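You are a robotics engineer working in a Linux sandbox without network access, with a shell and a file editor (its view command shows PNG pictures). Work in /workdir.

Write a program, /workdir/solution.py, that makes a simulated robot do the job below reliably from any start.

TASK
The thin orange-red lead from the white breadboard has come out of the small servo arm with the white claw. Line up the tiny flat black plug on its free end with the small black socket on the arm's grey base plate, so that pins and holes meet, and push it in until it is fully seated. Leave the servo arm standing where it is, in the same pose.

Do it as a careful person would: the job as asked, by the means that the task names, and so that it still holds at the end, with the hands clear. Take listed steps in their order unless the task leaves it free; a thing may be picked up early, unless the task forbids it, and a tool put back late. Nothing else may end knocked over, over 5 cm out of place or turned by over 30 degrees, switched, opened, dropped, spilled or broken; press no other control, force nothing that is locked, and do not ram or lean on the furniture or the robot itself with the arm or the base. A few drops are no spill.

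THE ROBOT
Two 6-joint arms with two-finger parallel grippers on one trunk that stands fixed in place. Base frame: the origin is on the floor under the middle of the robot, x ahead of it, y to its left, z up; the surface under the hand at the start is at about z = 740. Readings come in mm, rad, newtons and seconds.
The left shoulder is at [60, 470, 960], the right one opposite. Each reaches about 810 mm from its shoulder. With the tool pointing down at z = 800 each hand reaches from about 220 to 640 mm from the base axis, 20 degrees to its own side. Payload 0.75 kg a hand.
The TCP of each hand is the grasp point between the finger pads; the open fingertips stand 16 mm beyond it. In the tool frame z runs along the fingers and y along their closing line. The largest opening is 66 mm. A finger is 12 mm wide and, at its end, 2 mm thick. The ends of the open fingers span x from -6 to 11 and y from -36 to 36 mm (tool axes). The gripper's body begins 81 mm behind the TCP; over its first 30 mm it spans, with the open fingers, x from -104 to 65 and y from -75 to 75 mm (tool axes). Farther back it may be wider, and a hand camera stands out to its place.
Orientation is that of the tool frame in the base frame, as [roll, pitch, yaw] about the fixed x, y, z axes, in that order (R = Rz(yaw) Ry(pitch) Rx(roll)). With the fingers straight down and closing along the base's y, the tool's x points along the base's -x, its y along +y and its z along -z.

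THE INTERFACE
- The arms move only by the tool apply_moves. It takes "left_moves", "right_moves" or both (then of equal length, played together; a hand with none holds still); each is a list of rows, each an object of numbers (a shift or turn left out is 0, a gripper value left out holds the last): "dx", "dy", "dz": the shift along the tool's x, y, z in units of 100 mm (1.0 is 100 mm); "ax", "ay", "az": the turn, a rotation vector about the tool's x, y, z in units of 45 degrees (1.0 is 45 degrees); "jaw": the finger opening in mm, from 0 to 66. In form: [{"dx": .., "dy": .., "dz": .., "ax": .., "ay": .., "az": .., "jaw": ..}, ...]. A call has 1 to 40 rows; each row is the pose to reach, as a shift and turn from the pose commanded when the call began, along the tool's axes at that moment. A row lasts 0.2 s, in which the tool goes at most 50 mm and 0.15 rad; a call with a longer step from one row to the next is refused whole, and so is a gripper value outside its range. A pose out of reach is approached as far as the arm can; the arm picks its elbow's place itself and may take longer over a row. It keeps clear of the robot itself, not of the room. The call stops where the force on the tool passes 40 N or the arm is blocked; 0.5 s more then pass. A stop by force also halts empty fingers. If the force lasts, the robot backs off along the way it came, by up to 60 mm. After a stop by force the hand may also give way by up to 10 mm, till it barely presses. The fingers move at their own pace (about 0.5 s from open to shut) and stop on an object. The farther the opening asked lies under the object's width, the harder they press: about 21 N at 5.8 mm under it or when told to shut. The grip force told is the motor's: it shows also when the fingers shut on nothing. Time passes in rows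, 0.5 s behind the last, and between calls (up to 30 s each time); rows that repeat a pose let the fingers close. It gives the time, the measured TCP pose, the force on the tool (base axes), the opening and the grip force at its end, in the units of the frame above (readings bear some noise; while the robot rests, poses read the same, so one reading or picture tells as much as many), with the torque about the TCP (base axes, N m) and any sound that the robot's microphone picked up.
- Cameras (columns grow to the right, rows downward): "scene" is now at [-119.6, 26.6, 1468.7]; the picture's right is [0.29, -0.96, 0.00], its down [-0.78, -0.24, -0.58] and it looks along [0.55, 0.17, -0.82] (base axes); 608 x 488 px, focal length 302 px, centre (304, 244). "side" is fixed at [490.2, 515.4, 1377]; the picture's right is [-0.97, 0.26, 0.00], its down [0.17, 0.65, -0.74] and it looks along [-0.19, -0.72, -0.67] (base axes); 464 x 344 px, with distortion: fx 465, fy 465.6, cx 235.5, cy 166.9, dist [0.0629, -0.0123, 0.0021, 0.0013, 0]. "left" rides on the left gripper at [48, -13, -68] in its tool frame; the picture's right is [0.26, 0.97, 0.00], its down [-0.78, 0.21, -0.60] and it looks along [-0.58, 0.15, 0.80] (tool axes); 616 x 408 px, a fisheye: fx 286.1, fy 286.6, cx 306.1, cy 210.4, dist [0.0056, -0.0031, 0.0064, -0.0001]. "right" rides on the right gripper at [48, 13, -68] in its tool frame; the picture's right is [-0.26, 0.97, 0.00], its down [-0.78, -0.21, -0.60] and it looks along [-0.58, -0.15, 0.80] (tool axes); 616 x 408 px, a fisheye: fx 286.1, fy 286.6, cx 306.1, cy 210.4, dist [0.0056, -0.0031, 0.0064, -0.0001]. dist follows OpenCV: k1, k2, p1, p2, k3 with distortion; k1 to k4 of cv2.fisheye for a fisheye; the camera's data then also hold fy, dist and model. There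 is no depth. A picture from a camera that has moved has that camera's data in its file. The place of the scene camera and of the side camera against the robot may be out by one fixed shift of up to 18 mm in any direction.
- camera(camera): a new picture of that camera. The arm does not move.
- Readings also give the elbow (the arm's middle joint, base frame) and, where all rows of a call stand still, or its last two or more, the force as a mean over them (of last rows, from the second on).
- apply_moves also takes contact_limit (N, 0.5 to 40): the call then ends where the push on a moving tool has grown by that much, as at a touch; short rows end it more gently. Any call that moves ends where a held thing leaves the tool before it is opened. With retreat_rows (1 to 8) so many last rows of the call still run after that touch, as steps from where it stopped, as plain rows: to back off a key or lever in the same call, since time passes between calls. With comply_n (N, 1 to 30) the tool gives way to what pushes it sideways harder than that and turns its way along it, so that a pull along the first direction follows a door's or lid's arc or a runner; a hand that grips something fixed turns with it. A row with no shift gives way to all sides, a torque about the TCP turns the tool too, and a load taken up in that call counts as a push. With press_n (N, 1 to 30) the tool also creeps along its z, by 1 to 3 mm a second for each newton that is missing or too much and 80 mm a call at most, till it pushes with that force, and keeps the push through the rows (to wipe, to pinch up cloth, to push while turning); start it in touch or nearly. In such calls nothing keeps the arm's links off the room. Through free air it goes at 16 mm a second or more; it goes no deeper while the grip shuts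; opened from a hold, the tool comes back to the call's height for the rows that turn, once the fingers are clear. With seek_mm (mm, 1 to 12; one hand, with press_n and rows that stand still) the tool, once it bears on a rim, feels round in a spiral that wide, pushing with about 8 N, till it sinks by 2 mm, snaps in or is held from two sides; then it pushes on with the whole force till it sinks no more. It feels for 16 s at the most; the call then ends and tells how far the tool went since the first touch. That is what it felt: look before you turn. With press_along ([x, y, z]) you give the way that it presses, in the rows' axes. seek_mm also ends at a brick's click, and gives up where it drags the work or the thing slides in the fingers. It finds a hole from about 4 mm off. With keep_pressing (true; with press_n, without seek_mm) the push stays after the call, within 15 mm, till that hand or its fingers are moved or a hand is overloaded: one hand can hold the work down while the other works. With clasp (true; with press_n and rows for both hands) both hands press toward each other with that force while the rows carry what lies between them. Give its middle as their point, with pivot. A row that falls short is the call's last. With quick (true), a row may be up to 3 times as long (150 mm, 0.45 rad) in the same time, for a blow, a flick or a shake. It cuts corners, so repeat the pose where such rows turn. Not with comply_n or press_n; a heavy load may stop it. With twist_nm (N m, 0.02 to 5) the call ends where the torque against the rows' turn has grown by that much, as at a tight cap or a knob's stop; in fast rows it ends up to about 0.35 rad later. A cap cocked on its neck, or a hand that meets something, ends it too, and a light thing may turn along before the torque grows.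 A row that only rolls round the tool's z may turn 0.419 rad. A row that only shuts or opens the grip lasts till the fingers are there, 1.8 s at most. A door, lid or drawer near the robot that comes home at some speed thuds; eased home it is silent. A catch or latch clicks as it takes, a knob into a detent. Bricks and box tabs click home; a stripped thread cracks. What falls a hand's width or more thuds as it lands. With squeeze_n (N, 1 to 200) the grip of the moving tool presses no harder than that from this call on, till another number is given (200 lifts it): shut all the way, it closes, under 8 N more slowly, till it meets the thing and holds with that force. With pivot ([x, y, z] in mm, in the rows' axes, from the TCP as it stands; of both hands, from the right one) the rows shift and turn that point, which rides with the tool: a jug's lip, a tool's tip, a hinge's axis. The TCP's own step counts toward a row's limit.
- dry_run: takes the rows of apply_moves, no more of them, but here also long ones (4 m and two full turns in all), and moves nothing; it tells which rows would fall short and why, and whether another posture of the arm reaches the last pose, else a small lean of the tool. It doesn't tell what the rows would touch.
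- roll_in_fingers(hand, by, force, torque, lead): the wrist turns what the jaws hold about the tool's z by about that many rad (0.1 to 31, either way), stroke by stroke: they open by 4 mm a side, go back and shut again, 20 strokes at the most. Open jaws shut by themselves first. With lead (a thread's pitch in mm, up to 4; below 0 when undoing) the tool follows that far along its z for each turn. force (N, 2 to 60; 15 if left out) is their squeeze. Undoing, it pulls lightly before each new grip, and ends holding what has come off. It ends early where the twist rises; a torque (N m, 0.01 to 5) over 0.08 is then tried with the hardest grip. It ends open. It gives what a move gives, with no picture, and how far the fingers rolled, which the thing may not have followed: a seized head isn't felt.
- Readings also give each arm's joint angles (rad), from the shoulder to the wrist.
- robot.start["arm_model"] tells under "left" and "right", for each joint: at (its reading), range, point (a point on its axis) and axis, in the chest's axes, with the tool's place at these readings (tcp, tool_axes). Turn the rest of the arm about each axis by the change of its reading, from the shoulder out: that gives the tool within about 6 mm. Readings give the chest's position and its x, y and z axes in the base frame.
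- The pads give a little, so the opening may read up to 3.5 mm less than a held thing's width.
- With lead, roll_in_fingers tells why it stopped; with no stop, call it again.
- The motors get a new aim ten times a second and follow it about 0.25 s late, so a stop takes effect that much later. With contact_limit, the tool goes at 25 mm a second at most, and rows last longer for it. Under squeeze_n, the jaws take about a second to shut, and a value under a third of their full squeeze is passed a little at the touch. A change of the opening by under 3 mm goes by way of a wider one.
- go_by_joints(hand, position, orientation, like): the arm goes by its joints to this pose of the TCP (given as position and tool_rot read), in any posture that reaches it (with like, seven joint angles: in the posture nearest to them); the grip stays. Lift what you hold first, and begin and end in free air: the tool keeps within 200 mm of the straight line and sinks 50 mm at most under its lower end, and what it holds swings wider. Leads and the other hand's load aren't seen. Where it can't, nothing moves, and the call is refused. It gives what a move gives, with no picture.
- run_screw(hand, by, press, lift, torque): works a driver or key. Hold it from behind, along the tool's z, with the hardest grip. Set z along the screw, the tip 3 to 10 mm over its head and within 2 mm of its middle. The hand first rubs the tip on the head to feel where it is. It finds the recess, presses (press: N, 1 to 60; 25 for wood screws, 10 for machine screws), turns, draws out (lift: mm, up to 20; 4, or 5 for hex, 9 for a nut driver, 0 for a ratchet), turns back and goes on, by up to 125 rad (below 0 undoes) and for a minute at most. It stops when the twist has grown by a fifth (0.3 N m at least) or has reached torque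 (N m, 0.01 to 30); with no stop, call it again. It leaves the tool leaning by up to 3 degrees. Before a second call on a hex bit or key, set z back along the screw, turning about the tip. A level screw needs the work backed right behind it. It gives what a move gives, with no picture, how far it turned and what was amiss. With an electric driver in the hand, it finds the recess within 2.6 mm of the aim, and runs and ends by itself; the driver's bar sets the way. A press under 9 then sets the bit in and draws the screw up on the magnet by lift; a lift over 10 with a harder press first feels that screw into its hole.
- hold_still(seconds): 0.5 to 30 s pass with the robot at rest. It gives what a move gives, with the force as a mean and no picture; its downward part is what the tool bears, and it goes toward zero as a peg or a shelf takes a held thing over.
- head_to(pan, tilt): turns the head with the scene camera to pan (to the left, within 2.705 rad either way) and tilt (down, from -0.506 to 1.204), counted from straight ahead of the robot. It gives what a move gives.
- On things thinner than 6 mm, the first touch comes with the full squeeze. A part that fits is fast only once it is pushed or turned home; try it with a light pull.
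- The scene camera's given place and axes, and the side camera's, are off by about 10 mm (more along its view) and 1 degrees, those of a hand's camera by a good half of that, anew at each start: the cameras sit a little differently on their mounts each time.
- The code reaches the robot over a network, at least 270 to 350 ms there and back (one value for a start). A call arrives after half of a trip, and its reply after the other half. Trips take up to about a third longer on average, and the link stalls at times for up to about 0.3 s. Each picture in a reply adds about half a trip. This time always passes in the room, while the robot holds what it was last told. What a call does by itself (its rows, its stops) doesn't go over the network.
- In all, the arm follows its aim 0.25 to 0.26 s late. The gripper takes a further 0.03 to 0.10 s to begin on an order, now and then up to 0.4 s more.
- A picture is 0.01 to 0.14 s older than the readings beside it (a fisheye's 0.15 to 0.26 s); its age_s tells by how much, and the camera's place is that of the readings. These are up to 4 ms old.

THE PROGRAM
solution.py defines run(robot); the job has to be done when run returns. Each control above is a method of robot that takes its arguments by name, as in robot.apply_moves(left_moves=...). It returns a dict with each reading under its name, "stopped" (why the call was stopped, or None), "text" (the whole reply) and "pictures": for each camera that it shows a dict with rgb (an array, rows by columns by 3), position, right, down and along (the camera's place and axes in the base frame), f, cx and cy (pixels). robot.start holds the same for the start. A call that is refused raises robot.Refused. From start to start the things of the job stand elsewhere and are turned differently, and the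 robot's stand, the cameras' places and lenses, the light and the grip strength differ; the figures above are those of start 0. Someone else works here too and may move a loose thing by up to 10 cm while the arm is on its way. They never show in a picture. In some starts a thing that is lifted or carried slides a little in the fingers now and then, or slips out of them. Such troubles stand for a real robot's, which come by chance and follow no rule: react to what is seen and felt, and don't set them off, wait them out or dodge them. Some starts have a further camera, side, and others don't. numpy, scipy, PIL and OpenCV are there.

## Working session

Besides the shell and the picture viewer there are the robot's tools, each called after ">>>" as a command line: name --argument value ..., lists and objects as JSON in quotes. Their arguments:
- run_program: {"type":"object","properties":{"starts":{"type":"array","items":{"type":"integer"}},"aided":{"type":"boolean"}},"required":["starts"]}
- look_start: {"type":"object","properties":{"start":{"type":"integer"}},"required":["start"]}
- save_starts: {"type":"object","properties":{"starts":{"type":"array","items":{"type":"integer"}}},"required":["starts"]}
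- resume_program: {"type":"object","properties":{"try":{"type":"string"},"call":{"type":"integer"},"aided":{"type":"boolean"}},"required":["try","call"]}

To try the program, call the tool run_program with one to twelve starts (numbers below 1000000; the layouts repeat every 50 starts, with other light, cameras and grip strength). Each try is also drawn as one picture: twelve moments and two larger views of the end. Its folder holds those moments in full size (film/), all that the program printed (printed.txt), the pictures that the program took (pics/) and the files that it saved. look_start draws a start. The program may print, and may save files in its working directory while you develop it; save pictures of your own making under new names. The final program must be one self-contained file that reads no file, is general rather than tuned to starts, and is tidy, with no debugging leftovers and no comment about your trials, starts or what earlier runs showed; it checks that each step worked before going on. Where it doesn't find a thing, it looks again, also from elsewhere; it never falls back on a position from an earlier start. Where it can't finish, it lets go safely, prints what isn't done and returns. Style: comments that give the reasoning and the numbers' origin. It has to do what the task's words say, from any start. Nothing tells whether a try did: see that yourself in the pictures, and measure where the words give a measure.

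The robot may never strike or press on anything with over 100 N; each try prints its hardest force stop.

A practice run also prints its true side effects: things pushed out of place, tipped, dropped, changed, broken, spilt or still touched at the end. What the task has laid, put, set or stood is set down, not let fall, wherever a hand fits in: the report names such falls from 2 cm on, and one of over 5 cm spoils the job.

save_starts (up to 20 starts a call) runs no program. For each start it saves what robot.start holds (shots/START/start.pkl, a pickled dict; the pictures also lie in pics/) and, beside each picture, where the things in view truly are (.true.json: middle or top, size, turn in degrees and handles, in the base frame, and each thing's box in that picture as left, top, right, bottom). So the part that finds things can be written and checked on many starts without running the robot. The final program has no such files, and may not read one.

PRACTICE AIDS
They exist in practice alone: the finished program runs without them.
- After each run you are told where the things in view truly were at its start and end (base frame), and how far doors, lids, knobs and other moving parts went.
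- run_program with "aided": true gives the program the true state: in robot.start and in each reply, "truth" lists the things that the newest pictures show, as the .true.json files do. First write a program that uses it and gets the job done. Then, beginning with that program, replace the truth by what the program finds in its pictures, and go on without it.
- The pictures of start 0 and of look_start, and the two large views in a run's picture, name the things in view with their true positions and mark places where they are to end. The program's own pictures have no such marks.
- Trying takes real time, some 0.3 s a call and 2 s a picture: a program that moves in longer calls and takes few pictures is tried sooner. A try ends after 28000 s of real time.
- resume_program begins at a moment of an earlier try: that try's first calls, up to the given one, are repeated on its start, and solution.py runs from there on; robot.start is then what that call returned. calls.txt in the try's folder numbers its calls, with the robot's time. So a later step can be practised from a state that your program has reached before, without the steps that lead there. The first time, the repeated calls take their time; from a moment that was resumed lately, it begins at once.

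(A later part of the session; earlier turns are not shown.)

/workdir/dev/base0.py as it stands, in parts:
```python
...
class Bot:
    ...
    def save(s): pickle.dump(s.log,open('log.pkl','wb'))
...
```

>>> run_program --starts '[856644,678507,794287,260671,291214,382499,928553,50572,7167,564518,830640,926255]'

```text
start 856644: the program ran to its end; ended at 186 s after 92 calls; force stops 0; side effects: none; picture: runs/069_start856644/film.png
truly, at the start (base frame, mm): servo lead rig plug middle [361.0, 1.0, 746.0], turned 147.0 degrees; servo claw rig middle [369.0, -160.0, 765.0], turned 10.0 degrees; claw boom middle [416.0, -162.0, 826.0], turned to -0.0 degrees (shut -25.0, open 50.0); claw turntable middle [370.0, -164.0, 815.0], turned to -0.0 degrees (shut -75.0, open 75.0); claw wrist middle [469.0, -149.0, 815.0], turned to 0.0 degrees (shut -75.0, open 75.0); claw finger middle [509.0, -156.0, 828.0], turned to 17.5 degrees (shut 0.0, open 35.0); claw thumb middle [502.0, -118.0, 828.0], turned to 17.5 degrees (shut 0.0, open 35.0); pan knob middle [524.0, 219.0, 769.0], turned to 0.0 degrees (shut -150.0, open 150.0); roll knob middle [544.0, 194.0, 769.0], turned to -0.0 degrees (shut -150.0, open 150.0); servo lead middle [567.0, 108.0, 764.0]; knob board middle [572.0, 187.0, 760.0], turned -52.0 degrees; crocodile clip middle [600.0, 262.0, 800.0], turned -142.0 degrees; claw wire middle [616.0, 244.0, 798.0]; roll wire middle [603.0, 266.0, 793.0]; pan wire middle [605.0, 265.0, 794.0]
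truly, at the end (base frame, mm): servo lead rig plug middle [314.0, -148.0, 762.0], turned 10.0 degrees; servo claw rig middle [369.0, -160.0, 765.0], turned 10.0 degrees; crocodile clip middle [580.0, 231.0, 800.0], turned -158.0 degrees; claw boom middle [416.0, -162.0, 826.0], turned to -0.1 degrees (shut -25.0, open 50.0); claw turntable middle [370.0, -164.0, 815.0], turned to 0.0 degrees (shut -75.0, open 75.0); stripboard middle [525.0, -695.0, 748.0], turned -84.0 degrees; claw wrist middle [469.0, -149.0, 815.0], turned to 0.0 degrees (shut -75.0, open 75.0); claw finger middle [509.0, -156.0, 828.0], turned to 17.5 degrees (shut 0.0, open 35.0); weight disc middle [648.0, 263.0, 768.0], turned -102.0 degrees; fibreboard base plate middle [682.0, 350.0, 742.0], turned -113.0 degrees; pliers middle [607.0, -716.0, 748.0], turned -94.0 degrees; knob board middle [533.0, 168.0, 760.0], turned -68.0 degrees; test cube middle [700.0, -435.0, 748.0], turned -78.0 degrees; claw thumb middle [502.0, -118.0, 828.0], turned to 17.5 degrees (shut 0.0, open 35.0); breadboard middle [664.0, 216.0, 806.0], turned -158.0 degrees; claw knob middle [532.0, 123.0, 769.0], turned to -0.0 degrees (shut -150.0, open 150.0)
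truly, parts that move: claw boom turns from -25 (shut) to 50 (open) degrees: -0 at the start, -0.1 to -0 on the way, -0.1 at the end; claw turntable turns from -75 (shut) to 75 (open) degrees: -0 at the start, -0 to -0 on the way, 0 at the end; claw wrist turns from -75 (shut) to 75 (open) degrees: 0 at the start, 0 to 0 on the way, 0 at the end; claw finger turns from 0 (shut) to 35 (open) degrees: 17.5 at the start, 17.5 to 17.5 on the way, 17.5 at the end; claw thumb turns from 0 (shut) to 35 (open) degrees: 17.5 at the start, 17.5 to 17.5 on the way, 17.5 at the end; pan knob turns from -150 (shut) to 150 (open) degrees: 0 at the start, 0 to 0 on the way, 0 at the end; roll knob turns from -150 (shut) to 150 (open) degrees: -0 at the start, -0 to -0 on the way, -0 at the end; claw knob turns from -150 (shut) to 150 (open) degrees: 0 at the start, 0 to 0 on the way, -0 at the end
The socket lies at the end of the lead's reach, so the breadboard may have been drawn along.

start 678507: the program ran to its end; ended at 303 s after 135 calls; force stops 1, the hardest at 40 N; side effects: none; picture: runs/069_start678507/film.png
truly, at the start (base frame, mm): servo lead rig plug middle [501.0, 182.0, 746.0], turned -157.0 degrees; servo claw rig middle [433.0, 1.0, 765.0], turned 112.0 degrees; claw turntable middle [436.0, 2.0, 815.0], turned to -0.0 degrees (shut -75.0, open 75.0); claw boom middle [424.0, 48.0, 826.0], turned to -0.0 degrees (shut -25.0, open 50.0); claw wrist middle [401.0, 96.0, 815.0], turned to 0.0 degrees (shut -75.0, open 75.0); claw thumb middle [363.0, 122.0, 828.0], turned to 17.5 degrees (shut 0.0, open 35.0); claw finger middle [399.0, 137.0, 828.0], turned to 17.5 degrees (shut 0.0, open 35.0); pan knob middle [524.0, 319.0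, 769.0], turned to 0.0 degrees (shut -150.0, open 150.0); roll knob middle [544.0, 294.0, 769.0], turned to -0.0 degrees (shut -150.0, open 150.0); crocodile clip middle [600.0, 362.0, 800.0], turned -142.0 degrees; tilt knob middle [563.0, 269.0, 769.0], turned to -50.0 degrees (shut -150.0, open 150.0); roll wire middle [603.0, 366.0, 793.0]; pan wire middle [605.0, 365.0, 794.0]; claw wire middle [616.0, 344.0, 798.0]; knob board middle [572.0, 287.0, 760.0], turned -52.0 degrees; claw knob middle [583.0, 244.0, 769.0], turned to 0.0 degrees (shut -150.0, open 150.0)
truly, at the end (base frame, mm): servo lead rig plug middle [433.0, -55.0, 762.0], turned 111.0 degrees; servo claw rig middle [433.0, 1.0, 765.0], turned 112.0 degrees; pan knob middle [524.0, 319.0, 769.0], turned to 0.0 degrees (shut -150.0, open 150.0); crocodile clip middle [600.0, 362.0, 800.0], turned -142.0 degrees; stripboard middle [525.0, -595.0, 748.0], turned -84.0 degrees; pan wire middle [605.0, 365.0, 794.0]; claw wire middle [616.0, 344.0, 798.0]; roll knob middle [544.0, 294.0, 769.0], turned to -0.0 degrees (shut -150.0, open 150.0); tilt knob middle [563.0, 269.0, 769.0], turned to -50.0 degrees (shut -150.0, open 150.0); pliers middle [607.0, -615.0, 748.0], turned -94.0 degrees; knob board middle [572.0, 287.0, 760.0], turned -52.0 degrees; weight disc middle [648.0, 363.0, 768.0], turned -102.0 degrees; breadboard middle [684.0, 371.0, 806.0], turned -142.0 degrees; claw finger middle [399.0, 137.0, 828.0], turned to 17.5 degrees (shut 0.0, open 35.0); claw knob middle [583.0, 244.0, 769.0], turned to 0.0 degrees (shut -150.0, open 150.0); crocodile clip middle [658.0, 288.0, 793.0], turned -142.0 degrees
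truly, parts that move: claw turntable turns from -75 (shut) to 75 (open) degrees: -0 at the start, -0 to -0 on the way, -0 at the end; claw boom turns from -25 (shut) to 50 (open) degrees: -0 at the start, -0.1 to -0 on the way, -0.1 at the end; claw wrist turns from -75 (shut) to 75 (open) degrees: 0 at the start, 0 to 0 on the way, 0 at the end; claw thumb turns from 0 (shut) to 35 (open) degrees: 17.5 at the start, 17.5 to 17.5 on the way, 17.5 at the end; claw finger turns from 0 (shut) to 35 (open) degrees: 17.5 at the start, 17.5 to 17.5 on the way, 17.5 at the end; pan knob turns from -150 (shut) to 150 (open) degrees: 0 at the start, 0 to 0 on the way, 0 at the end; roll knob turns from -150 (shut) to 150 (open) degrees: -0 at the start, -0 to -0 on the way, -0 at the end; tilt knob turns from -150 (shut) to 150 (open) degrees: -50 at the start, -50 to -50 on the way, -50 at the end

start 794287: the program ran to its end; ended at 201 s after 95 calls; force stops 0; side effects: none; picture: runs/069_start794287/film.png
truly, at the start (base frame, mm): servo lead rig plug middle [454.0, 34.0, 746.0], turned 99.0 degrees; servo claw rig middle [440.0, -154.0, 765.0], turned -137.0 degrees; claw finger middle [326.0, -235.0, 828.0], turned to 17.5 degrees (shut 0.0, open 35.0); claw boom middle [400.0, -179.0, 826.0], turned to -0.0 degrees (shut -25.0, open 50.0); claw thumb middle [353.0, -264.0, 828.0], turned to 17.5 degrees (shut 0.0, open 35.0); claw wrist middle [363.0, -218.0, 815.0], turned to 0.0 degrees (shut -75.0, open 75.0); claw turntable middle [438.0, -151.0, 815.0], turned to -0.0 degrees (shut -75.0, open 75.0); pan knob middle [524.0, 219.0, 769.0], turned to 0.0 degrees (shut -150.0, open 150.0); roll knob middle [544.0, 194.0, 769.0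], turned to -0.0 degrees (shut -150.0, open 150.0); knob board middle [572.0, 187.0, 760.0], turned -52.0 degrees; servo lead middle [627.0, 116.0, 758.0]; crocodile clip middle [600.0, 262.0, 800.0], turned -142.0 degrees; claw wire middle [616.0, 244.0, 798.0]; roll wire middle [603.0, 266.0, 793.0]; pan wire middle [605.0, 265.0, 794.0]; crocodile clip middle [658.0, 188.0, 793.0], turned -142.0 degrees
truly, at the end (base frame, mm): servo lead rig plug middle [492.0, -133.0, 762.0], turned -143.0 degrees; servo claw rig middle [440.0, -154.0, 765.0], turned -137.0 degrees; claw thumb middle [353.0, -264.0, 828.0], turned to 17.5 degrees (shut 0.0, open 35.0); claw finger middle [326.0, -235.0, 828.0], turned to 17.5 degrees (shut 0.0, open 35.0); claw wrist middle [363.0, -218.0, 815.0], turned to 0.0 degrees (shut -75.0, open 75.0); claw boom middle [400.0, -179.0, 826.0], turned to -0.1 degrees (shut -25.0, open 50.0); crocodile clip middle [600.0, 262.0, 800.0], turned -142.0 degrees; stripboard middle [525.0, -695.0, 748.0], turned -84.0 degrees; pan wire middle [605.0, 265.0, 794.0]; claw turntable middle [438.0, -151.0, 815.0], turned to 0.0 degrees (shut -75.0, open 75.0); claw wire middle [616.0, 244.0, 798.0]; pliers middle [607.0, -715.0, 748.0], turned -94.0 degrees; test cube middle [700.0, -435.0, 748.0], turned -78.0 degrees; weight disc middle [648.0, 263.0, 768.0], turned -102.0 degrees; tilt wire middle [649.0, 230.0, 801.0]; breadboard middle [684.0, 271.0, 806.0], turned -142.0 degrees
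truly, parts that move: claw finger turns from 0 (shut) to 35 (open) degrees: 17.5 at the start, 17.5 to 17.5 on the way, 17.5 at the end; claw boom turns from -25 (shut) to 50 (open) degrees: -0 at the start, -0.1 to -0 on the way, -0.1 at the end; claw thumb turns from 0 (shut) to 35 (open) degrees: 17.5 at the start, 17.5 to 17.5 on the way, 17.5 at the end; claw wrist turns from -75 (shut) to 75 (open) degrees: 0 at the start, 0 to 0 on the way, 0 at the end; claw turntable turns from -75 (shut) to 75 (open) degrees: -0 at the start, -0 to -0 on the way, 0 at the end; pan knob turns from -150 (shut) to 150 (open) degrees: 0 at the start, 0 to 0 on the way, 0 at the end; roll knob turns from -150 (shut) to 150 (open) degrees: -0 at the start, -0 to -0 on the way, -0 at the end; claw knob turns from -150 (shut) to 150 (open) degrees: 0 at the start, 0 to 0 on the way, 0 at the end

start 260671: the program ran to its end; ended at 197 s after 93 calls; force stops 0; side effects: none; picture: runs/069_start260671/film.png
truly, at the start (base frame, mm): servo lead rig plug middle [386.0, 103.0, 746.0], turned 165.0 degrees; servo claw rig middle [362.0, 3.0, 765.0], turned 154.0 degrees; claw turntable middle [364.0, 6.0, 815.0], turned to -0.0 degrees (shut -75.0, open 75.0); claw boom middle [324.0, 31.0, 826.0], turned to -0.0 degrees (shut -25.0, open 50.0); claw wrist middle [274.0, 52.0, 815.0], turned to 0.0 degrees (shut -75.0, open 75.0); claw thumb middle [228.0, 45.0, 828.0], turned to 17.5 degrees (shut 0.0, open 35.0); claw finger middle [245.0, 81.0, 828.0], turned to 17.5 degrees (shut 0.0, open 35.0); pan knob middle [524.0, 269.0, 769.0], turned to 0.0 degrees (shut -150.0, open 150.0); roll knob middle [544.0, 244.0, 769.0], turned to -0.0 degrees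 (shut -150.0, open 150.0); tilt knob middle [563.0, 219.0, 769.0], turned to -50.0 degrees (shut -150.0, open 150.0); crocodile clip middle [600.0, 312.0, 800.0], turned -142.0 degrees; knob board middle [572.0, 237.0, 760.0], turned -52.0 degrees; claw knob middle [583.0, 194.0, 769.0], turned to 0.0 degrees (shut -150.0, open 150.0); roll wire middle [603.0, 316.0, 793.0]; pan wire middle [605.0, 315.0, 794.0]; claw wire middle [616.0, 294.0, 798.0]
truly, at the end (base frame, mm): servo lead rig plug middle [399.0, -38.0, 762.0], turned 148.0 degrees; servo claw rig middle [361.0, 4.0, 765.0], turned 154.0 degrees; stripboard middle [525.0, -645.0, 748.0], turned -84.0 degrees; crocodile clip middle [600.0, 312.0, 800.0], turned -142.0 degrees; pan knob middle [524.0, 269.0, 769.0], turned to 0.0 degrees (shut -150.0, open 150.0); roll wire middle [603.0, 316.0, 793.0]; pan wire middle [605.0, 315.0, 794.0]; claw wire middle [616.0, 294.0, 798.0]; roll knob middle [544.0, 244.0, 769.0], turned to -0.0 degrees (shut -150.0, open 150.0); pliers middle [607.0, -665.0, 748.0], turned -94.0 degrees; tilt wire middle [649.0, 280.0, 801.0]; weight disc middle [648.0, 313.0, 768.0], turned -102.0 degrees; tilt knob middle [563.0, 219.0, 769.0], turned to -50.0 degrees (shut -150.0, open 150.0); knob board middle [572.0, 237.0, 760.0], turned -52.0 degrees; breadboard middle [684.0, 321.0, 806.0], turned -142.0 degrees; fibreboard base plate middle [682.0, 401.0, 742.0], turned -113.0 degrees
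truly, parts that move: claw turntable turns from -75 (shut) to 75 (open) degrees: -0 at the start, -0 to 0.3 on the way, 0.3 at the end; claw boom turns from -25 (shut) to 50 (open) degrees: -0 at the start, -0.2 to -0 on the way, -0.2 at the end; claw wrist turns from -75 (shut) to 75 (open) degrees: 0 at the start, 0 to 0.1 on the way, 0.1 at the end; claw thumb turns from 0 (shut) to 35 (open) degrees: 17.5 at the start, 17.5 to 17.5 on the way, 17.5 at the end; claw finger turns from 0 (shut) to 35 (open) degrees: 17.5 at the start, 17.5 to 17.5 on the way, 17.5 at the end; pan knob turns from -150 (shut) to 150 (open) degrees: 0 at the start, 0 to 0 on the way, 0 at the end; roll knob turns from -150 (shut) to 150 (open) degrees: -0 at the start, -0 to -0 on the way, -0 at the end; tilt knob turns from -150 (shut) to 150 (open) degrees: -50 at the start, -50 to -50 on the way, -50 at the end

start 291214: the program ran to its end; ended at 176 s after 90 calls; force stops 0; side effects: none; picture: runs/069_start291214/film.png
truly, at the start (base frame, mm): servo lead rig plug middle [416.0, 80.0, 746.0], turned -91.0 degrees; servo claw rig middle [396.0, -113.0, 765.0], turned -87.0 degrees; claw boom middle [389.0, -160.0, 826.0], turned to -0.0 degrees (shut -25.0, open 50.0); claw turntable middle [392.0, -113.0, 815.0], turned to -0.0 degrees (shut -75.0, open 75.0); claw finger middle [383.0, -252.0, 828.0], turned to 17.5 degrees (shut 0.0, open 35.0); claw wrist middle [394.0, -213.0, 815.0], turned to 0.0 degrees (shut -75.0, open 75.0); claw thumb middle [422.0, -251.0, 828.0], turned to 17.5 degrees (shut 0.0, open 35.0)
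truly, at the end (base frame, mm): servo lead rig plug middle [415.0, -60.0, 762.0], turned -87.0 degrees; servo claw rig middle [396.0, -113.0, 765.0], turned -87.0 degrees; claw finger middle [383.0, -252.0, 828.0], turned to 17.5 degrees (shut 0.0, open 35.0); claw thumb middle [422.0, -251.0, 828.0], turned to 17.5 degrees (shut 0.0, open 35.0); claw wrist middle [394.0, -213.0, 815.0], turned to 0.0 degrees (shut -75.0, open 75.0); crocodile clip middle [600.0, 312.0, 800.0], turned -142.0 degrees; stripboard middle [525.0, -645.0, 748.0], turned -84.0 degrees; claw boom middle [389.0, -160.0, 826.0], turned to -0.1 degrees (shut -25.0, open 50.0); pliers middle [607.0, -665.0, 748.0], turned -94.0 degrees; weight disc middle [648.0, 313.0, 768.0], turned -102.0 degrees; breadboard middle [684.0, 321.0, 806.0], turned -142.0 degrees; knob board middle [572.0, 237.0, 760.0], turned -52.0 degrees; fibreboard base plate middle [682.0, 401.0, 742.0], turned -113.0 degrees; claw turntable middle [392.0, -113.0, 815.0], turned to -0.0 degrees (shut -75.0, open 75.0); test cube middle [700.0, -385.0, 748.0], turned -78.0 degrees; crocodile clip middle [658.0, 238.0, 793.0], turned -142.0 degrees
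truly, parts that move: claw boom turns from -25 (shut) to 50 (open) degrees: -0 at the start, -0.1 to -0 on the way, -0.1 at the end; claw turntable turns from -75 (shut) to 75 (open) degrees: -0 at the start, -0 to -0 on the way, -0 at the end; claw finger turns from 0 (shut) to 35 (open) degrees: 17.5 at the start, 17.5 to 17.5 on the way, 17.5 at the end; claw wrist turns from -75 (shut) to 75 (open) degrees: 0 at the start, 0 to 0 on the way, 0 at the end; claw thumb turns from 0 (shut) to 35 (open) degrees: 17.5 at the start, 17.5 to 17.5 on the way, 17.5 at the end; pan knob turns from -150 (shut) to 150 (open) degrees: 0 at the start, 0 to 0 on the way, 0 at the end; roll knob turns from -150 (shut) to 150 (open) degrees: -0 at the start, -0 to -0 on the way, -0 at the end; tilt knob turns from -150 (shut) to 150 (open) degrees: -50 at the start, -50 to -50 on the way, -50 at the end

start 382499: the program ran to its end; ended at 310 s after 127 calls; force stops 0; side effects: none; picture: runs/069_start382499/film.png
truly, at the start (base frame, mm): servo lead rig plug middle [558.0, 10.0, 746.0], turned -16.0 degrees; servo claw rig middle [447.0, -125.0, 765.0], turned 48.0 degrees; claw turntable middle [450.0, -127.0, 815.0], turned to -0.0 degrees (shut -75.0, open 75.0); claw boom middle [485.0, -96.0, 826.0], turned to -0.0 degrees (shut -25.0, open 50.0); claw thumb middle [524.0, -8.0, 828.0], turned to 17.5 degrees (shut 0.0, open 35.0); claw wrist middle [518.0, -54.0, 815.0], turned to 0.0 degrees (shut -75.0, open 75.0); claw finger middle [554.0, -35.0, 828.0], turned to 17.5 degrees (shut 0.0, open 35.0); pan knob middle [574.0, 219.0, 769.0], turned to 0.0 degrees (shut -150.0, open 150.0); roll knob middle [594.0, 194.0, 769.0],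 turned to -0.0 degrees (shut -150.0, open 150.0); tilt knob middle [613.0, 169.0, 769.0], turned to -50.0 degrees (shut -150.0, open 150.0); knob board middle [622.0, 187.0, 760.0], turned -52.0 degrees; claw knob middle [633.0, 144.0, 769.0], turned to 0.0 degrees (shut -150.0, open 150.0); crocodile clip middle [650.0, 262.0, 800.0], turned -142.0 degrees; roll wire middle [653.0, 266.0, 793.0]; claw wire middle [666.0, 244.0, 798.0]; pan wire middle [655.0, 265.0, 794.0]
truly, at the end (base frame, mm): servo lead rig plug middle [396.0, -149.0, 762.0], turned 42.0 degrees; servo claw rig middle [447.0, -124.0, 765.0], turned 48.0 degrees; pan knob middle [554.0, 212.0, 769.0], turned to -0.0 degrees (shut -150.0, open 150.0); stripboard middle [575.0, -695.0, 748.0], turned -84.0 degrees; claw turntable middle [449.0, -127.0, 815.0], turned to 0.0 degrees (shut -75.0, open 75.0); crocodile clip middle [636.0, 239.0, 800.0], turned -154.0 degrees; roll knob middle [568.0, 184.0, 769.0], turned to -0.0 degrees (shut -150.0, open 150.0); claw wire middle [649.0, 219.0, 798.0]; claw boom middle [485.0, -96.0, 826.0], turned to -0.1 degrees (shut -25.0, open 50.0); tilt knob middle [582.0, 156.0, 769.0], turned to -50.0 degrees (shut -150.0, open 150.0); knob board middle [595.0, 172.0, 760.0], turned -63.0 degrees; pliers middle [657.0, -716.0, 748.0], turned -94.0 degrees; weight disc middle [698.0, 263.0, 768.0], turned -102.0 degrees; tilt wire middle [678.0, 197.0, 802.0]
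truly, parts that move: claw turntable turns from -75 (shut) to 75 (open) degrees: -0 at the start, -0 to -0 on the way, 0 at the end; claw boom turns from -25 (shut) to 50 (open) degrees: -0 at the start, -0.1 to -0 on the way, -0.1 at the end; claw thumb turns from 0 (shut) to 35 (open) degrees: 17.5 at the start, 17.5 to 17.5 on the way, 17.5 at the end; claw wrist turns from -75 (shut) to 75 (open) degrees: 0 at the start, 0 to 0 on the way, 0 at the end; claw finger turns from 0 (shut) to 35 (open) degrees: 17.5 at the start, 17.5 to 17.5 on the way, 17.5 at the end; pan knob turns from -150 (shut) to 150 (open) degrees: 0 at the start, 0 to 0 on the way, -0 at the end; roll knob turns from -150 (shut) to 150 (open) degrees: -0 at the start, -0 to -0 on the way, -0 at the end; tilt knob turns from -150 (shut) to 150 (open) degrees: -50 at the start, -50 to -50 on the way, -50 at the end
The socket lies at the end of the lead's reach, so the breadboard may have been drawn along.

start 928553: the program ran to its end; ended at 296 s after 131 calls; force stops 0; side effects: none; picture: runs/069_start928553/film.png
truly, at the start (base frame, mm): servo lead rig plug middle [422.0, -70.0, 746.0], turned 41.0 degrees; servo claw rig middle [468.0, -194.0, 765.0], turned 42.0 degrees; claw thumb middle [559.0, -87.0, 828.0], turned to 17.5 degrees (shut 0.0, open 35.0); servo lead middle [543.0, 103.0, 766.0]; claw turntable middle [470.0, -197.0, 815.0], turned to -0.0 degrees (shut -75.0, open 75.0); claw boom middle [509.0, -170.0, 826.0], turned to -0.0 degrees (shut -25.0, open 50.0); claw wrist middle [547.0, -132.0, 815.0], turned to 0.0 degrees (shut -75.0, open 75.0); claw finger middle [585.0, -117.0, 828.0], turned to 17.5 degrees (shut 0.0, open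 35.0); pan knob middle [524.0, 219.0, 769.0], turned to 0.0 degrees (shut -150.0, open 150.0); knob board middle [572.0, 187.0, 760.0], turned -52.0 degrees; crocodile clip middle [600.0, 262.0, 800.0], turned -142.0 degrees; claw wire middle [616.0, 244.0, 798.0]; roll wire middle [603.0, 266.0, 793.0]; pan wire middle [605.0, 265.0, 794.0]; crocodile clip middle [659.0, 188.0, 793.0], turned -142.0 degrees; tilt wire middle [649.0, 230.0, 801.0]
truly, at the end (base frame, mm): servo lead rig plug middle [415.0, -213.0, 762.0], turned 35.0 degrees; servo claw rig middle [468.0, -194.0, 765.0], turned 42.0 degrees; claw turntable middle [470.0, -197.0, 815.0], turned to -0.0 degrees (shut -75.0, open 75.0); stripboard middle [525.0, -695.0, 748.0], turned -84.0 degrees; claw boom middle [509.0, -170.0, 826.0], turned to -0.1 degrees (shut -25.0, open 50.0); pan knob middle [495.0, 212.0, 769.0], turned to -0.0 degrees (shut -150.0, open 150.0); crocodile clip middle [581.0, 224.0, 801.0], turned -162.0 degrees; pan wire middle [587.0, 225.0, 795.0]; roll knob middle [505.0, 181.0, 769.0], turned to -0.0 degrees (shut -150.0, open 150.0); claw wire middle [590.0, 203.0, 799.0]; test cube middle [700.0, -435.0, 748.0], turned -78.0 degrees; pliers middle [607.0, -716.0, 748.0], turned -94.0 degrees; weight disc middle [649.0, 263.0, 768.0], turned -102.0 degrees; claw wrist middle [547.0, -132.0, 815.0], turned to 0.0 degrees (shut -75.0, open 75.0); fibreboard base plate middle [682.0, 351.0, 742.0], turned -113.0 degrees; tilt knob middle [514.0, 151.0, 769.0], turned to -50.0 degrees (shut -150.0, open 150.0)
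truly, parts that move: claw thumb turns from 0 (shut) to 35 (open) degrees: 17.5 at the start, 17.5 to 17.5 on the way, 17.5 at the end; claw turntable turns from -75 (shut) to 75 (open) degrees: -0 at the start, -0 to -0 on the way, -0 at the end; claw boom turns from -25 (shut) to 50 (open) degrees: -0 at the start, -0.1 to -0 on the way, -0.1 at the end; claw wrist turns from -75 (shut) to 75 (open) degrees: 0 at the start, 0 to 0 on the way, 0 at the end; claw finger turns from 0 (shut) to 35 (open) degrees: 17.5 at the start, 17.5 to 17.5 on the way, 17.5 at the end; pan knob turns from -150 (shut) to 150 (open) degrees: 0 at the start, 0 to 0 on the way, -0 at the end; claw knob turns from -150 (shut) to 150 (open) degrees: 0 at the start, 0 to 0 on the way, 0 at the end; tilt knob turns from -150 (shut) to 150 (open) degrees: -50 at the start, -50 to -50 on the way, -50 at the end
The socket lies at the end of the lead's reach, so the breadboard may have been drawn along.

start 50572: the program ran to its end; ended at 198 s after 93 calls; force stops 0; side effects: none; picture: runs/069_start50572/film.png
truly, at the start (base frame, mm): servo lead rig plug middle [357.0, 163.0, 746.0], turned 88.0 degrees; servo claw rig middle [421.0, -49.0, 765.0], turned -164.0 degrees; claw boom middle [374.0, -53.0, 826.0], turned to -0.0 degrees (shut -25.0, open 50.0); claw finger middle [282.0, -68.0, 828.0], turned to 17.5 degrees (shut 0.0, open 35.0); claw wrist middle [323.0, -70.0, 815.0], turned to 0.0 degrees (shut -75.0, open 75.0); claw thumb middle [293.0, -106.0, 828.0], turned to 17.5 degrees (shut 0.0, open 35.0); claw turntable middle [420.0, -46.0, 815.0], turned to -0.0 degrees (shut -75.0, open 75.0); servo lead middle [563.0, 193.0, 764.0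]; knob board middle [572.0, 237.0, 760.0], turned -52.0 degrees; crocodile clip middle [600.0, 312.0, 800.0], turned -142.0 degrees; claw wire middle [616.0, 294.0, 798.0]; roll wire middle [603.0, 316.0, 793.0]; pan wire middle [605.0, 315.0, 794.0]; tilt wire middle [649.0, 280.0, 801.0]; crocodile clip middle [658.0, 238.0, 793.0], turned -142.0 degrees
truly, at the end (base frame, mm): servo lead rig plug middle [477.0, -55.0, 762.0], turned -170.0 degrees; servo claw rig middle [421.0, -49.0, 765.0], turned -164.0 degrees; stripboard middle [525.0, -645.0, 748.0], turned -84.0 degrees; pliers middle [607.0, -665.0, 748.0], turned -94.0 degrees; weight disc middle [648.0, 313.0, 768.0], turned -102.0 degrees; knob board middle [572.0, 237.0, 760.0], turned -52.0 degrees; breadboard middle [684.0, 321.0, 806.0], turned -142.0 degrees; fibreboard base plate middle [682.0, 401.0, 742.0], turned -113.0 degrees; claw thumb middle [293.0, -106.0, 828.0], turned to 17.5 degrees (shut 0.0, open 35.0); test cube middle [700.0, -385.0, 748.0], turned -78.0 degrees; screw dish middle [730.0, -460.0, 753.0], turned -90.0 degrees; claw wrist middle [323.0, -70.0, 815.0], turned to 0.0 degrees (shut -75.0, open 75.0); claw finger middle [282.0, -68.0, 828.0], turned to 17.5 degrees (shut 0.0, open 35.0)
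truly, parts that move: claw boom turns from -25 (shut) to 50 (open) degrees: -0 at the start, -0.1 to -0 on the way, -0.1 at the end; claw finger turns from 0 (shut) to 35 (open) degrees: 17.5 at the start, 17.5 to 17.5 on the way, 17.5 at the end; claw wrist turns from -75 (shut) to 75 (open) degrees: 0 at the start, 0 to 0 on the way, 0 at the end; claw thumb turns from 0 (shut) to 35 (open) degrees: 17.5 at the start, 17.5 to 17.5 on the way, 17.5 at the end; claw turntable turns from -75 (shut) to 75 (open) degrees: -0 at the start, -0 to -0 on the way, 0 at the end; pan knob turns from -150 (shut) to 150 (open) degrees: 0 at the start, 0 to 0 on the way, 0 at the end; roll knob turns from -150 (shut) to 150 (open) degrees: -0 at the start, -0 to -0 on the way, -0 at the end; tilt knob turns from -150 (shut) to 150 (open) degrees: -50 at the start, -50 to -50 on the way, -50 at the end

start 7167: the program ran to its end; ended at 211 s after 94 calls; force stops 0; side effects: none; picture: runs/069_start7167/film.png
truly, at the start (base frame, mm): servo lead rig plug middle [347.0, -22.0, 746.0], turned -37.0 degrees; servo claw rig middle [447.0, -98.0, 765.0], turned -148.0 degrees; claw thumb middle [339.0, -188.0, 828.0], turned to 17.5 degrees (shut 0.0, open 35.0); claw boom middle [402.0, -115.0, 826.0], turned to -0.0 degrees (shut -25.0, open 50.0); claw turntable middle [445.0, -95.0, 815.0], turned to -0.0 degrees (shut -75.0, open 75.0); claw finger middle [319.0, -154.0, 828.0], turned to 17.5 degrees (shut 0.0, open 35.0); claw wrist middle [358.0, -145.0, 815.0], turned to 0.0 degrees (shut -75.0, open 75.0); servo lead middle [536.0, 118.0, 766.0]; pan knob middle [524.0, 219.0, 769.0], turned to 0.0 degrees (shut -150.0, open 150.0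); roll knob middle [544.0, 194.0, 769.0], turned to -0.0 degrees (shut -150.0, open 150.0); tilt knob middle [563.0, 169.0, 769.0], turned to -50.0 degrees (shut -150.0, open 150.0); knob board middle [572.0, 187.0, 760.0], turned -52.0 degrees; crocodile clip middle [600.0, 262.0, 800.0], turned -142.0 degrees; claw wire middle [616.0, 244.0, 798.0]; roll wire middle [603.0, 266.0, 793.0]; pan wire middle [605.0, 265.0, 794.0]
truly, at the end (base frame, mm): servo lead rig plug middle [502.0, -89.0, 762.0], turned -149.0 degrees; servo claw rig middle [447.0, -98.0, 765.0], turned -148.0 degrees; claw thumb middle [339.0, -188.0, 828.0], turned to 17.5 degrees (shut 0.0, open 35.0); claw finger middle [318.0, -154.0, 828.0], turned to 17.5 degrees (shut 0.0, open 35.0); stripboard middle [525.0, -695.0, 748.0], turned -84.0 degrees; claw wrist middle [358.0, -145.0, 815.0], turned to 0.1 degrees (shut -75.0, open 75.0); roll wire middle [603.0, 266.0, 793.0]; pan wire middle [605.0, 265.0, 794.0]; pan knob middle [524.0, 219.0, 769.0], turned to 0.0 degrees (shut -150.0, open 150.0); claw boom middle [402.0, -115.0, 826.0], turned to -0.2 degrees (shut -25.0, open 50.0); claw wire middle [616.0, 244.0, 798.0]; test cube middle [700.0, -435.0, 748.0], turned -78.0 degrees; roll knob middle [544.0, 194.0, 769.0], turned to 0.0 degrees (shut -150.0, open 150.0); pliers middle [607.0, -716.0, 748.0], turned -94.0 degrees; claw turntable middle [445.0, -95.0, 815.0], turned to 0.0 degrees (shut -75.0, open 75.0); weight disc middle [649.0, 263.0, 768.0], turned -102.0 degrees
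truly, parts that move: claw thumb turns from 0 (shut) to 35 (open) degrees: 17.5 at the start, 17.5 to 17.5 on the way, 17.5 at the end; claw boom turns from -25 (shut) to 50 (open) degrees: -0 at the start, -0.2 to -0 on the way, -0.2 at the end; claw turntable turns from -75 (shut) to 75 (open) degrees: -0 at the start, -0 to -0 on the way, 0 at the end; claw finger turns from 0 (shut) to 35 (open) degrees: 17.5 at the start, 17.5 to 17.5 on the way, 17.5 at the end; claw wrist turns from -75 (shut) to 75 (open) degrees: 0 at the start, 0 to 0.1 on the way, 0.1 at the end; pan knob turns from -150 (shut) to 150 (open) degrees: 0 at the start, 0 to 0 on the way, 0 at the end; roll knob turns from -150 (shut) to 150 (open) degrees: -0 at the start, -0 to -0 on the way, 0 at the end; tilt knob turns from -150 (shut) to 150 (open) degrees: -50 at the start, -50 to -50 on the way, -50 at the end

start 564518: the program ran to its end; ended at 230 s after 132 calls; force stops 0; side effects: none; picture: runs/069_start564518/film.png
truly, at the start (base frame, mm): servo lead rig plug middle [480.0, 31.0, 746.0], turned -28.0 degrees; servo claw rig middle [484.0, -141.0, 765.0], turned -49.0 degrees; claw turntable middle [481.0, -143.0, 815.0], turned to -0.0 degrees (shut -75.0, open 75.0); claw boom middle [507.0, -182.0, 826.0], turned to -0.0 degrees (shut -25.0, open 50.0); claw wrist middle [545.0, -221.0, 815.0], turned to 0.0 degrees (shut -75.0, open 75.0); claw finger middle [559.0, -259.0, 828.0], turned to 17.5 degrees (shut 0.0, open 35.0); claw thumb middle [589.0, -233.0, 828.0], turned to 17.5 degrees (shut 0.0, open 35.0); knob board middle [622.0, 237.0, 760.0], turned -52.0 degrees; servo lead middle [633.0, 177.0, 763.0]; crocodile clip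 middle [650.0, 312.0, 800.0], turned -142.0 degrees; claw wire middle [666.0, 294.0, 798.0]; roll wire middle [653.0, 316.0, 793.0]; pan wire middle [655.0, 315.0, 794.0]
truly, at the end (base frame, mm): servo lead rig plug middle [466.0, -88.0, 762.0], turned -47.0 degrees; servo claw rig middle [484.0, -141.0, 765.0], turned -49.0 degrees; claw finger middle [559.0, -259.0, 828.0], turned to 17.5 degrees (shut 0.0, open 35.0); claw wrist middle [544.0, -221.0, 814.0], turned to 0.1 degrees (shut -75.0, open 75.0); stripboard middle [575.0, -645.0, 748.0], turned -84.0 degrees; claw boom middle [507.0, -182.0, 826.0], turned to -0.3 degrees (shut -25.0, open 50.0); claw thumb middle [589.0, -233.0, 828.0], turned to 17.5 degrees (shut 0.0, open 35.0); crocodile clip middle [649.0, 312.0, 800.0], turned -144.0 degrees; pan wire middle [654.0, 315.0, 794.0]; claw wire middle [665.0, 294.0, 798.0]; claw turntable middle [481.0, -143.0, 815.0], turned to -0.0 degrees (shut -75.0, open 75.0); knob board middle [622.0, 237.0, 760.0], turned -52.0 degrees; pliers middle [657.0, -666.0, 748.0], turned -94.0 degrees; tilt wire middle [698.0, 279.0, 802.0]; weight disc middle [699.0, 313.0, 768.0], turned -102.0 degrees; breadboard middle [734.0, 318.0, 806.0], turned -144.0 degrees
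truly, parts that move: claw turntable turns from -75 (shut) to 75 (open) degrees: -0 at the start, -0 to -0 on the way, -0 at the end; claw boom turns from -25 (shut) to 50 (open) degrees: -0 at the start, -0.3 to -0 on the way, -0.3 at the end; claw wrist turns from -75 (shut) to 75 (open) degrees: 0 at the start, 0 to 0.1 on the way, 0.1 at the end; claw finger turns from 0 (shut) to 35 (open) degrees: 17.5 at the start, 17.5 to 17.5 on the way, 17.5 at the end; claw thumb turns from 0 (shut) to 35 (open) degrees: 17.5 at the start, 17.5 to 17.5 on the way, 17.5 at the end; pan knob turns from -150 (shut) to 150 (open) degrees: 0 at the start, 0 to 0 on the way, -0 at the end; roll knob turns from -150 (shut) to 150 (open) degrees: -0 at the start, -0 to -0 on the way, -0 at the end; tilt knob turns from -150 (shut) to 150 (open) degrees: -50 at the start, -50 to -50 on the way, -50 at the end

start 830640: the program ran to its end; ended at 319 s after 183 calls; force stops 0; side effects: none; picture: runs/069_start830640/film.png
truly, at the start (base frame, mm): servo lead rig plug middle [482.0, 94.0, 746.0], turned -171.0 degrees; servo claw rig middle [484.0, -34.0, 765.0], turned 1.0 degrees; claw turntable middle [484.0, -38.0, 815.0], turned to -0.0 degrees (shut -75.0, open 75.0); claw boom middle [531.0, -43.0, 826.0], turned to -0.0 degrees (shut -25.0, open 50.0); claw wrist middle [584.0, -39.0, 815.0], turned to 0.0 degrees (shut -75.0, open 75.0); claw finger middle [623.0, -52.0, 828.0], turned to 17.5 degrees (shut 0.0, open 35.0); claw thumb middle [622.0, -12.0, 828.0], turned to 17.5 degrees (shut 0.0, open 35.0); knob board middle [622.0, 237.0, 760.0], turned -52.0 degrees; crocodile clip middle [650.0, 312.0, 800.0], turned -142.0 degrees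; roll wire middle [653.0, 316.0, 793.0]; pan wire middle [655.0, 315.0, 794.0]; claw wire middle [666.0, 294.0, 798.0]; tilt wire middle [699.0, 280.0, 801.0]; crocodile clip middle [709.0, 238.0, 793.0], turned -142.0 degrees; servo lead middle [677.0, 180.0, 758.0]; capacitor middle [724.0, 286.0, 814.0], turned -142.0 degrees
truly, at the end (base frame, mm): servo lead rig plug middle [432.0, -14.0, 762.0], turned 2.0 degrees; servo claw rig middle [484.0, -34.0, 765.0], turned 1.0 degrees; stripboard middle [575.0, -645.0, 748.0], turned -84.0 degrees; crocodile clip middle [647.0, 311.0, 800.0], turned -146.0 degrees; knob board middle [618.0, 236.0, 760.0], turned -52.0 degrees; pliers middle [657.0, -666.0, 748.0], turned -94.0 degrees; weight disc middle [699.0, 313.0, 768.0], turned -102.0 degrees; breadboard middle [732.0, 313.0, 806.0], turned -146.0 degrees; fibreboard base plate middle [732.0, 401.0, 742.0], turned -113.0 degrees; servo lead middle [581.0, 141.0, 777.0]
truly, parts that move: claw turntable turns from -75 (shut) to 75 (open) degrees: -0 at the start, -0 to -0 on the way, -0 at the end; claw boom turns from -25 (shut) to 50 (open) degrees: -0 at the start, -0.3 to -0 on the way, -0.3 at the end; claw wrist turns from -75 (shut) to 75 (open) degrees: 0 at the start, 0 to 0.1 on the way, 0.1 at the end; claw finger turns from 0 (shut) to 35 (open) degrees: 17.5 at the start, 17.5 to 17.5 on the way, 17.5 at the end; claw thumb turns from 0 (shut) to 35 (open) degrees: 17.5 at the start, 17.5 to 17.5 on the way, 17.5 at the end; tilt knob turns from -150 (shut) to 150 (open) degrees: -50 at the start, -50 to -50 on the way, -50 at the end; claw knob turns from -150 (shut) to 150 (open) degrees: 0 at the start, 0 to 0 on the way, 0 at the end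; roll knob turns from -150 (shut) to 150 (open) degrees: -0 at the start, -0 to -0 on the way, 0 at the end

start 926255: the program ran to its end; ended at 272 s after 128 calls; force stops 0; side effects: none; picture: runs/069_start926255/film.png
truly, at the start (base frame, mm): servo lead rig plug middle [381.0, 77.0, 746.0], turned 31.0 degrees; servo claw rig middle [359.0, -158.0, 765.0], turned 98.0 degrees; claw turntable middle [363.0, -158.0, 815.0], turned to -0.0 degrees (shut -75.0, open 75.0); claw boom middle [361.0, -111.0, 826.0], turned to -0.0 degrees (shut -25.0, open 50.0); claw wrist middle [351.0, -58.0, 815.0], turned to 0.0 degrees (shut -75.0, open 75.0); claw thumb middle [319.0, -24.0, 828.0], turned to 17.5 degrees (shut 0.0, open 35.0); claw finger middle [359.0, -18.0, 828.0], turned to 17.5 degrees (shut 0.0, open 35.0); roll knob middle [494.0, 244.0, 769.0], turned to -0.0 degrees (shut -150.0, open 150.0); pan knob middle [474.0, 269.0, 769.0], turned to 0.0 degrees (shut -150.0, open 150.0); tilt knob middle [513.0, 219.0, 769.0], turned to -50.0 degrees (shut -150.0, open 150.0); servo lead middle [543.0, 157.0, 761.0]; knob board middle [522.0, 237.0, 760.0], turned -52.0 degrees; test cube middle [650.0, -385.0, 748.0], turned -78.0 degrees; crocodile clip middle [550.0, 312.0, 800.0], turned -142.0 degrees; claw wire middle [566.0, 294.0, 798.0]
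truly, at the end (base frame, mm): servo lead rig plug middle [346.0, -213.0, 762.0], turned 99.0 degrees; servo claw rig middle [359.0, -158.0, 765.0], turned 98.0 degrees; stripboard middle [475.0, -645.0, 748.0], turned -84.0 degrees; pliers middle [557.0, -665.0, 748.0], turned -94.0 degrees; claw turntable middle [363.0, -158.0, 815.0], turned to 0.0 degrees (shut -75.0, open 75.0); weight disc middle [598.0, 313.0, 768.0], turned -102.0 degrees; test cube middle [650.0, -385.0, 748.0], turned -78.0 degrees; fibreboard base plate middle [632.0, 401.0, 742.0], turned -113.0 degrees; screw dish middle [680.0, -460.0, 753.0], turned -90.0 degrees; knob board middle [495.0, 191.0, 761.0], turned -84.0 degrees; claw boom middle [361.0, -111.0, 826.0], turned to -0.1 degrees (shut -25.0, open 50.0); pen middle [730.0, -600.0, 745.0], turned -80.0 degrees; claw wrist middle [351.0, -58.0, 815.0], turned to 0.0 degrees (shut -75.0, open 75.0)
truly, parts that move: claw turntable turns from -75 (shut) to 75 (open) degrees: -0 at the start, -0 to -0 on the way, 0 at the end; claw boom turns from -25 (shut) to 50 (open) degrees: -0 at the start, -0.1 to -0 on the way, -0.1 at the end; claw wrist turns from -75 (shut) to 75 (open) degrees: 0 at the start, 0 to 0 on the way, 0 at the end; claw thumb turns from 0 (shut) to 35 (open) degrees: 17.5 at the start, 17.5 to 17.5 on the way, 17.5 at the end; claw finger turns from 0 (shut) to 35 (open) degrees: 17.5 at the start, 17.5 to 17.5 on the way, 17.5 at the end; roll knob turns from -150 (shut) to 150 (open) degrees: -0 at the start, -0 to -0 on the way, 0 at the end; pan knob turns from -150 (shut) to 150 (open) degrees: 0 at the start, 0 to 0 on the way, 0 at the end; tilt knob turns from -150 (shut) to 150 (open) degrees: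 -50 at the start, -50 to -50 on the way, -50 at the end
The socket lies at the end of the lead's reach, so the breadboard may have been drawn along.
```

```bash
cd /workdir/dev; cp -r src src_069; cat t_pull2.py; ls ../runs/069_start856644; cat ../runs/069_start678507/printed.txt; grep -n -i -E 'stop' ../runs/069_start678507/calls.txt | head
```

```text
from lib import *
for n in sys.argv[1:]:
    L,M=run_(n); T=M[-1]['truth']; print(n)
    disc=np.array(T['weight disc']['centre'][:2]); off=np.round((disc-[648,313])/50)*50
    def body(T):
        k=T['knob board']; return pose(k['centre'][:2]+[0],about(Z,np.radians(k['yaw']+52)))@pose([-572-off[0],-237-off[1],0])
    A0=np.r_[np.array([693,317])+off,819]; last=0
    for e in sorted(L+M,key=lambda e:e['n']):
        T=e['truth']
        if 'knob board' not in T or 'servo lead rig plug' not in T: continue
        a=apply(body(T),A0); d=length(a-A0); p=np.array(T['servo lead rig plug']['centre'])
        if abs(d-last)>2: print('  ',e['n'],e['tag'],f"moved {d:.0f} span {length((p-a)[:2]):.0f} plug-seat",(apply(inv(rigof(T)),p)-[-52,21,22]).round(),'yaw',T['servo lead rig plug']['yaw']-T['servo claw rig']['yaw']); last=d
    print(''.join('   '+l for l in open(f'/workdir/runs/{n}/printed.txt') if 'grip' in l or 'slack' in l or 'drag' in l),end='')
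calls.txt
film
film.png
pics
printed.txt
solution.py
```

View /workdir/runs/069_start856644/film.png

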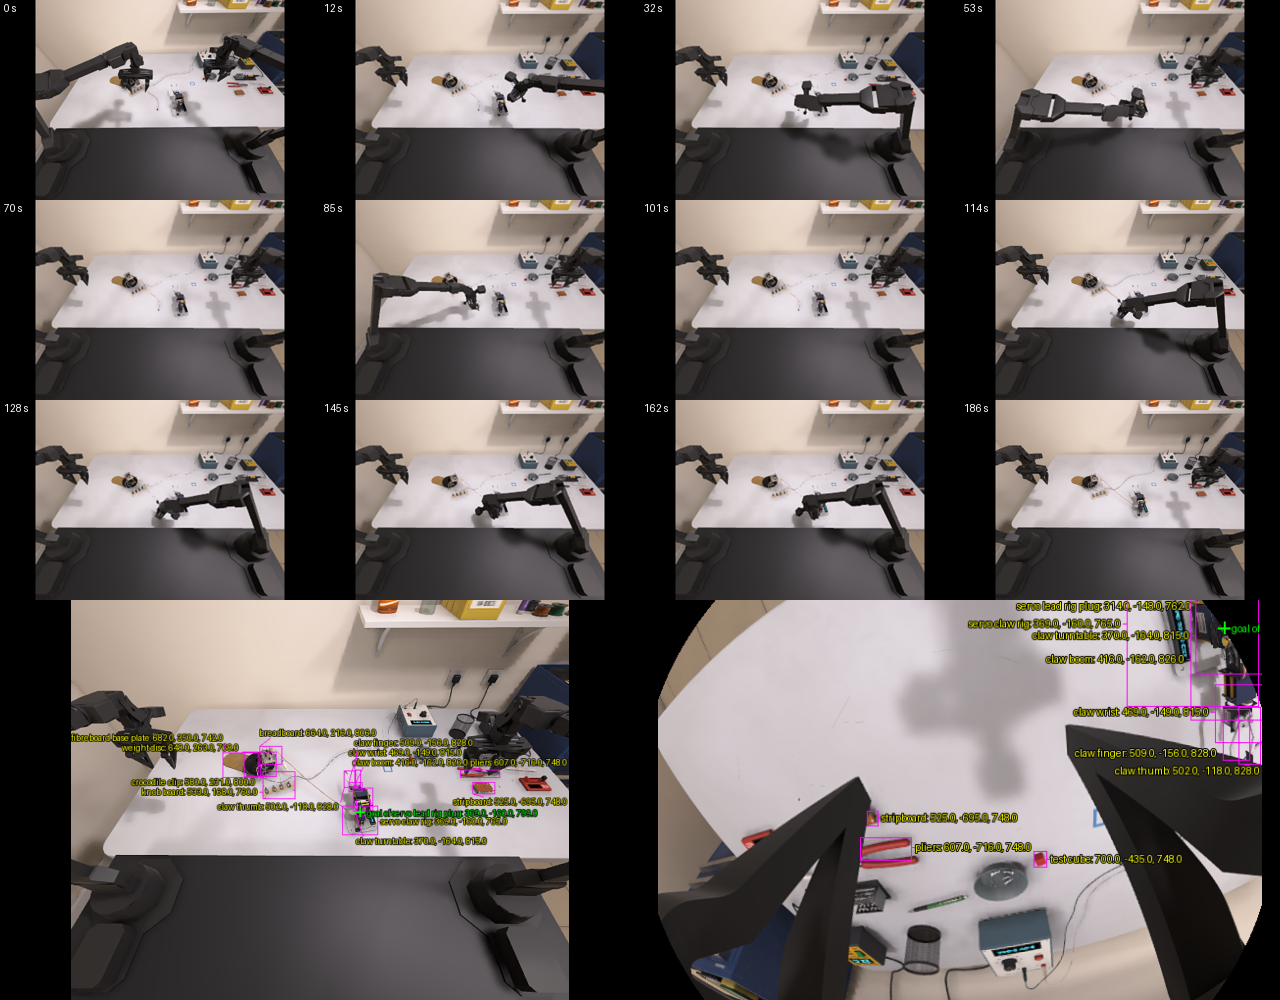

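```bash
cd /workdir/dev; grep -n go_by ../runs/069_start678507/calls.txt | cut -c1-260; sed -n 60,75p ../runs/069_start678507/calls.txt | cut -c1-140; ls ../runs/069_start678507/pics | grep png | tr '\n' ' '; python - <<'E'
import random
random.seed()
print([random.randrange(1000,1000000) for _ in range(12)])
E
```

```text
1:1 1.4 s go_by_joints
2:2 3.5 s go_by_joints
59:59 157.9 s go_by_joints
60 159.8 s apply_moves
61 160.2 s camera
62 162.5 s apply_moves
63 163.9 s apply_moves
64 165.0 s apply_moves
65 166.7 s apply_moves
66 167.8 s apply_moves
67 168.9 s apply_moves
68 169.9 s apply_moves
69 171.0 s apply_moves
70 172.1 s apply_moves
71 173.1 s apply_moves
72 174.8 s apply_moves
73 175.1 s camera
74 180.0 s apply_moves
75 181.8 s apply_moves
000_left.png 000_right.png 000_scene.png 000_side.png 004_scene.png 006_left.png 009_left.png 013_left.png 017_left.png 020_left.png 022_left.png 026_right.png 029_right.png 033_right.png 037_right.png 040_right.png 044_left.png 047_left.png 049_left.png 052_left.png 054_left.png 058_scene.png 060_left.png 076_left.png 090_scene.png 095_right.png 097_right.png 099_right.png 103_scene.png 104_right.png 106_right.png 108_right.png 118_right.png 119_scene.png 123_right.png 126_right.png 158_left.png [72859, 407223, 197858, 290296, 772065, 949182, 690838, 3180, 498341, 949148, 337295, 89771]
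```

```bash
cd /workdir/dev; sed -n 48,62p ../runs/069_start678507/calls.txt | cut -c1-140; python - <<'E'
from PIL import Image
import glob
d='/workdir/runs/069_start678507/'
print(sorted(glob.glob(d+'film/*')))
ims=[Image.open(d+'pics/'+n).convert('RGB') for n in ('058_scene.png','060_left.png')]
W=sum(i.width for i in ims); o=Image.new('RGB',(W,488)); x=0
for i in ims: o.paste(i,(x,0)); x+=i.width
o.save('/tmp/a.png')
E
```

```text
48 138.1 s apply_moves
49 139.1 s apply_moves
50 140.2 s apply_moves
51 141.2 s apply_moves
52 142.3 s apply_moves
53 143.3 s apply_moves
54 145.4 s apply_moves
55 146.9 s apply_moves
56 153.6 s apply_moves
57 154.7 s apply_moves
58 156.8 s apply_moves
59 157.9 s go_by_joints
60 159.8 s apply_moves
61 160.2 s camera
62 162.5 s apply_moves
['/workdir/runs/069_start678507/film/00_0s.png', '/workdir/runs/069_start678507/film/01_17s.png', '/workdir/runs/069_start678507/film/02_36s.png', '/workdir/runs/069_start678507/film/03_56s.png', '/workdir/runs/069_start678507/film/04_81s.png', '/workdir/runs/069_start678507/film/05_134s.png', '/workdir/runs/069_start678507/film/06_142s.png', '/workdir/runs/069_start678507/film/07_172s.png', '/workdir/runs/069_start678507/film/08_215s.png', '/workdir/runs/069_start678507/film/09_234s.png', '/workdir/runs/069_start678507/film/10_260s.png', '/workdir/runs/069_start678507/film/11_303s.png']
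```

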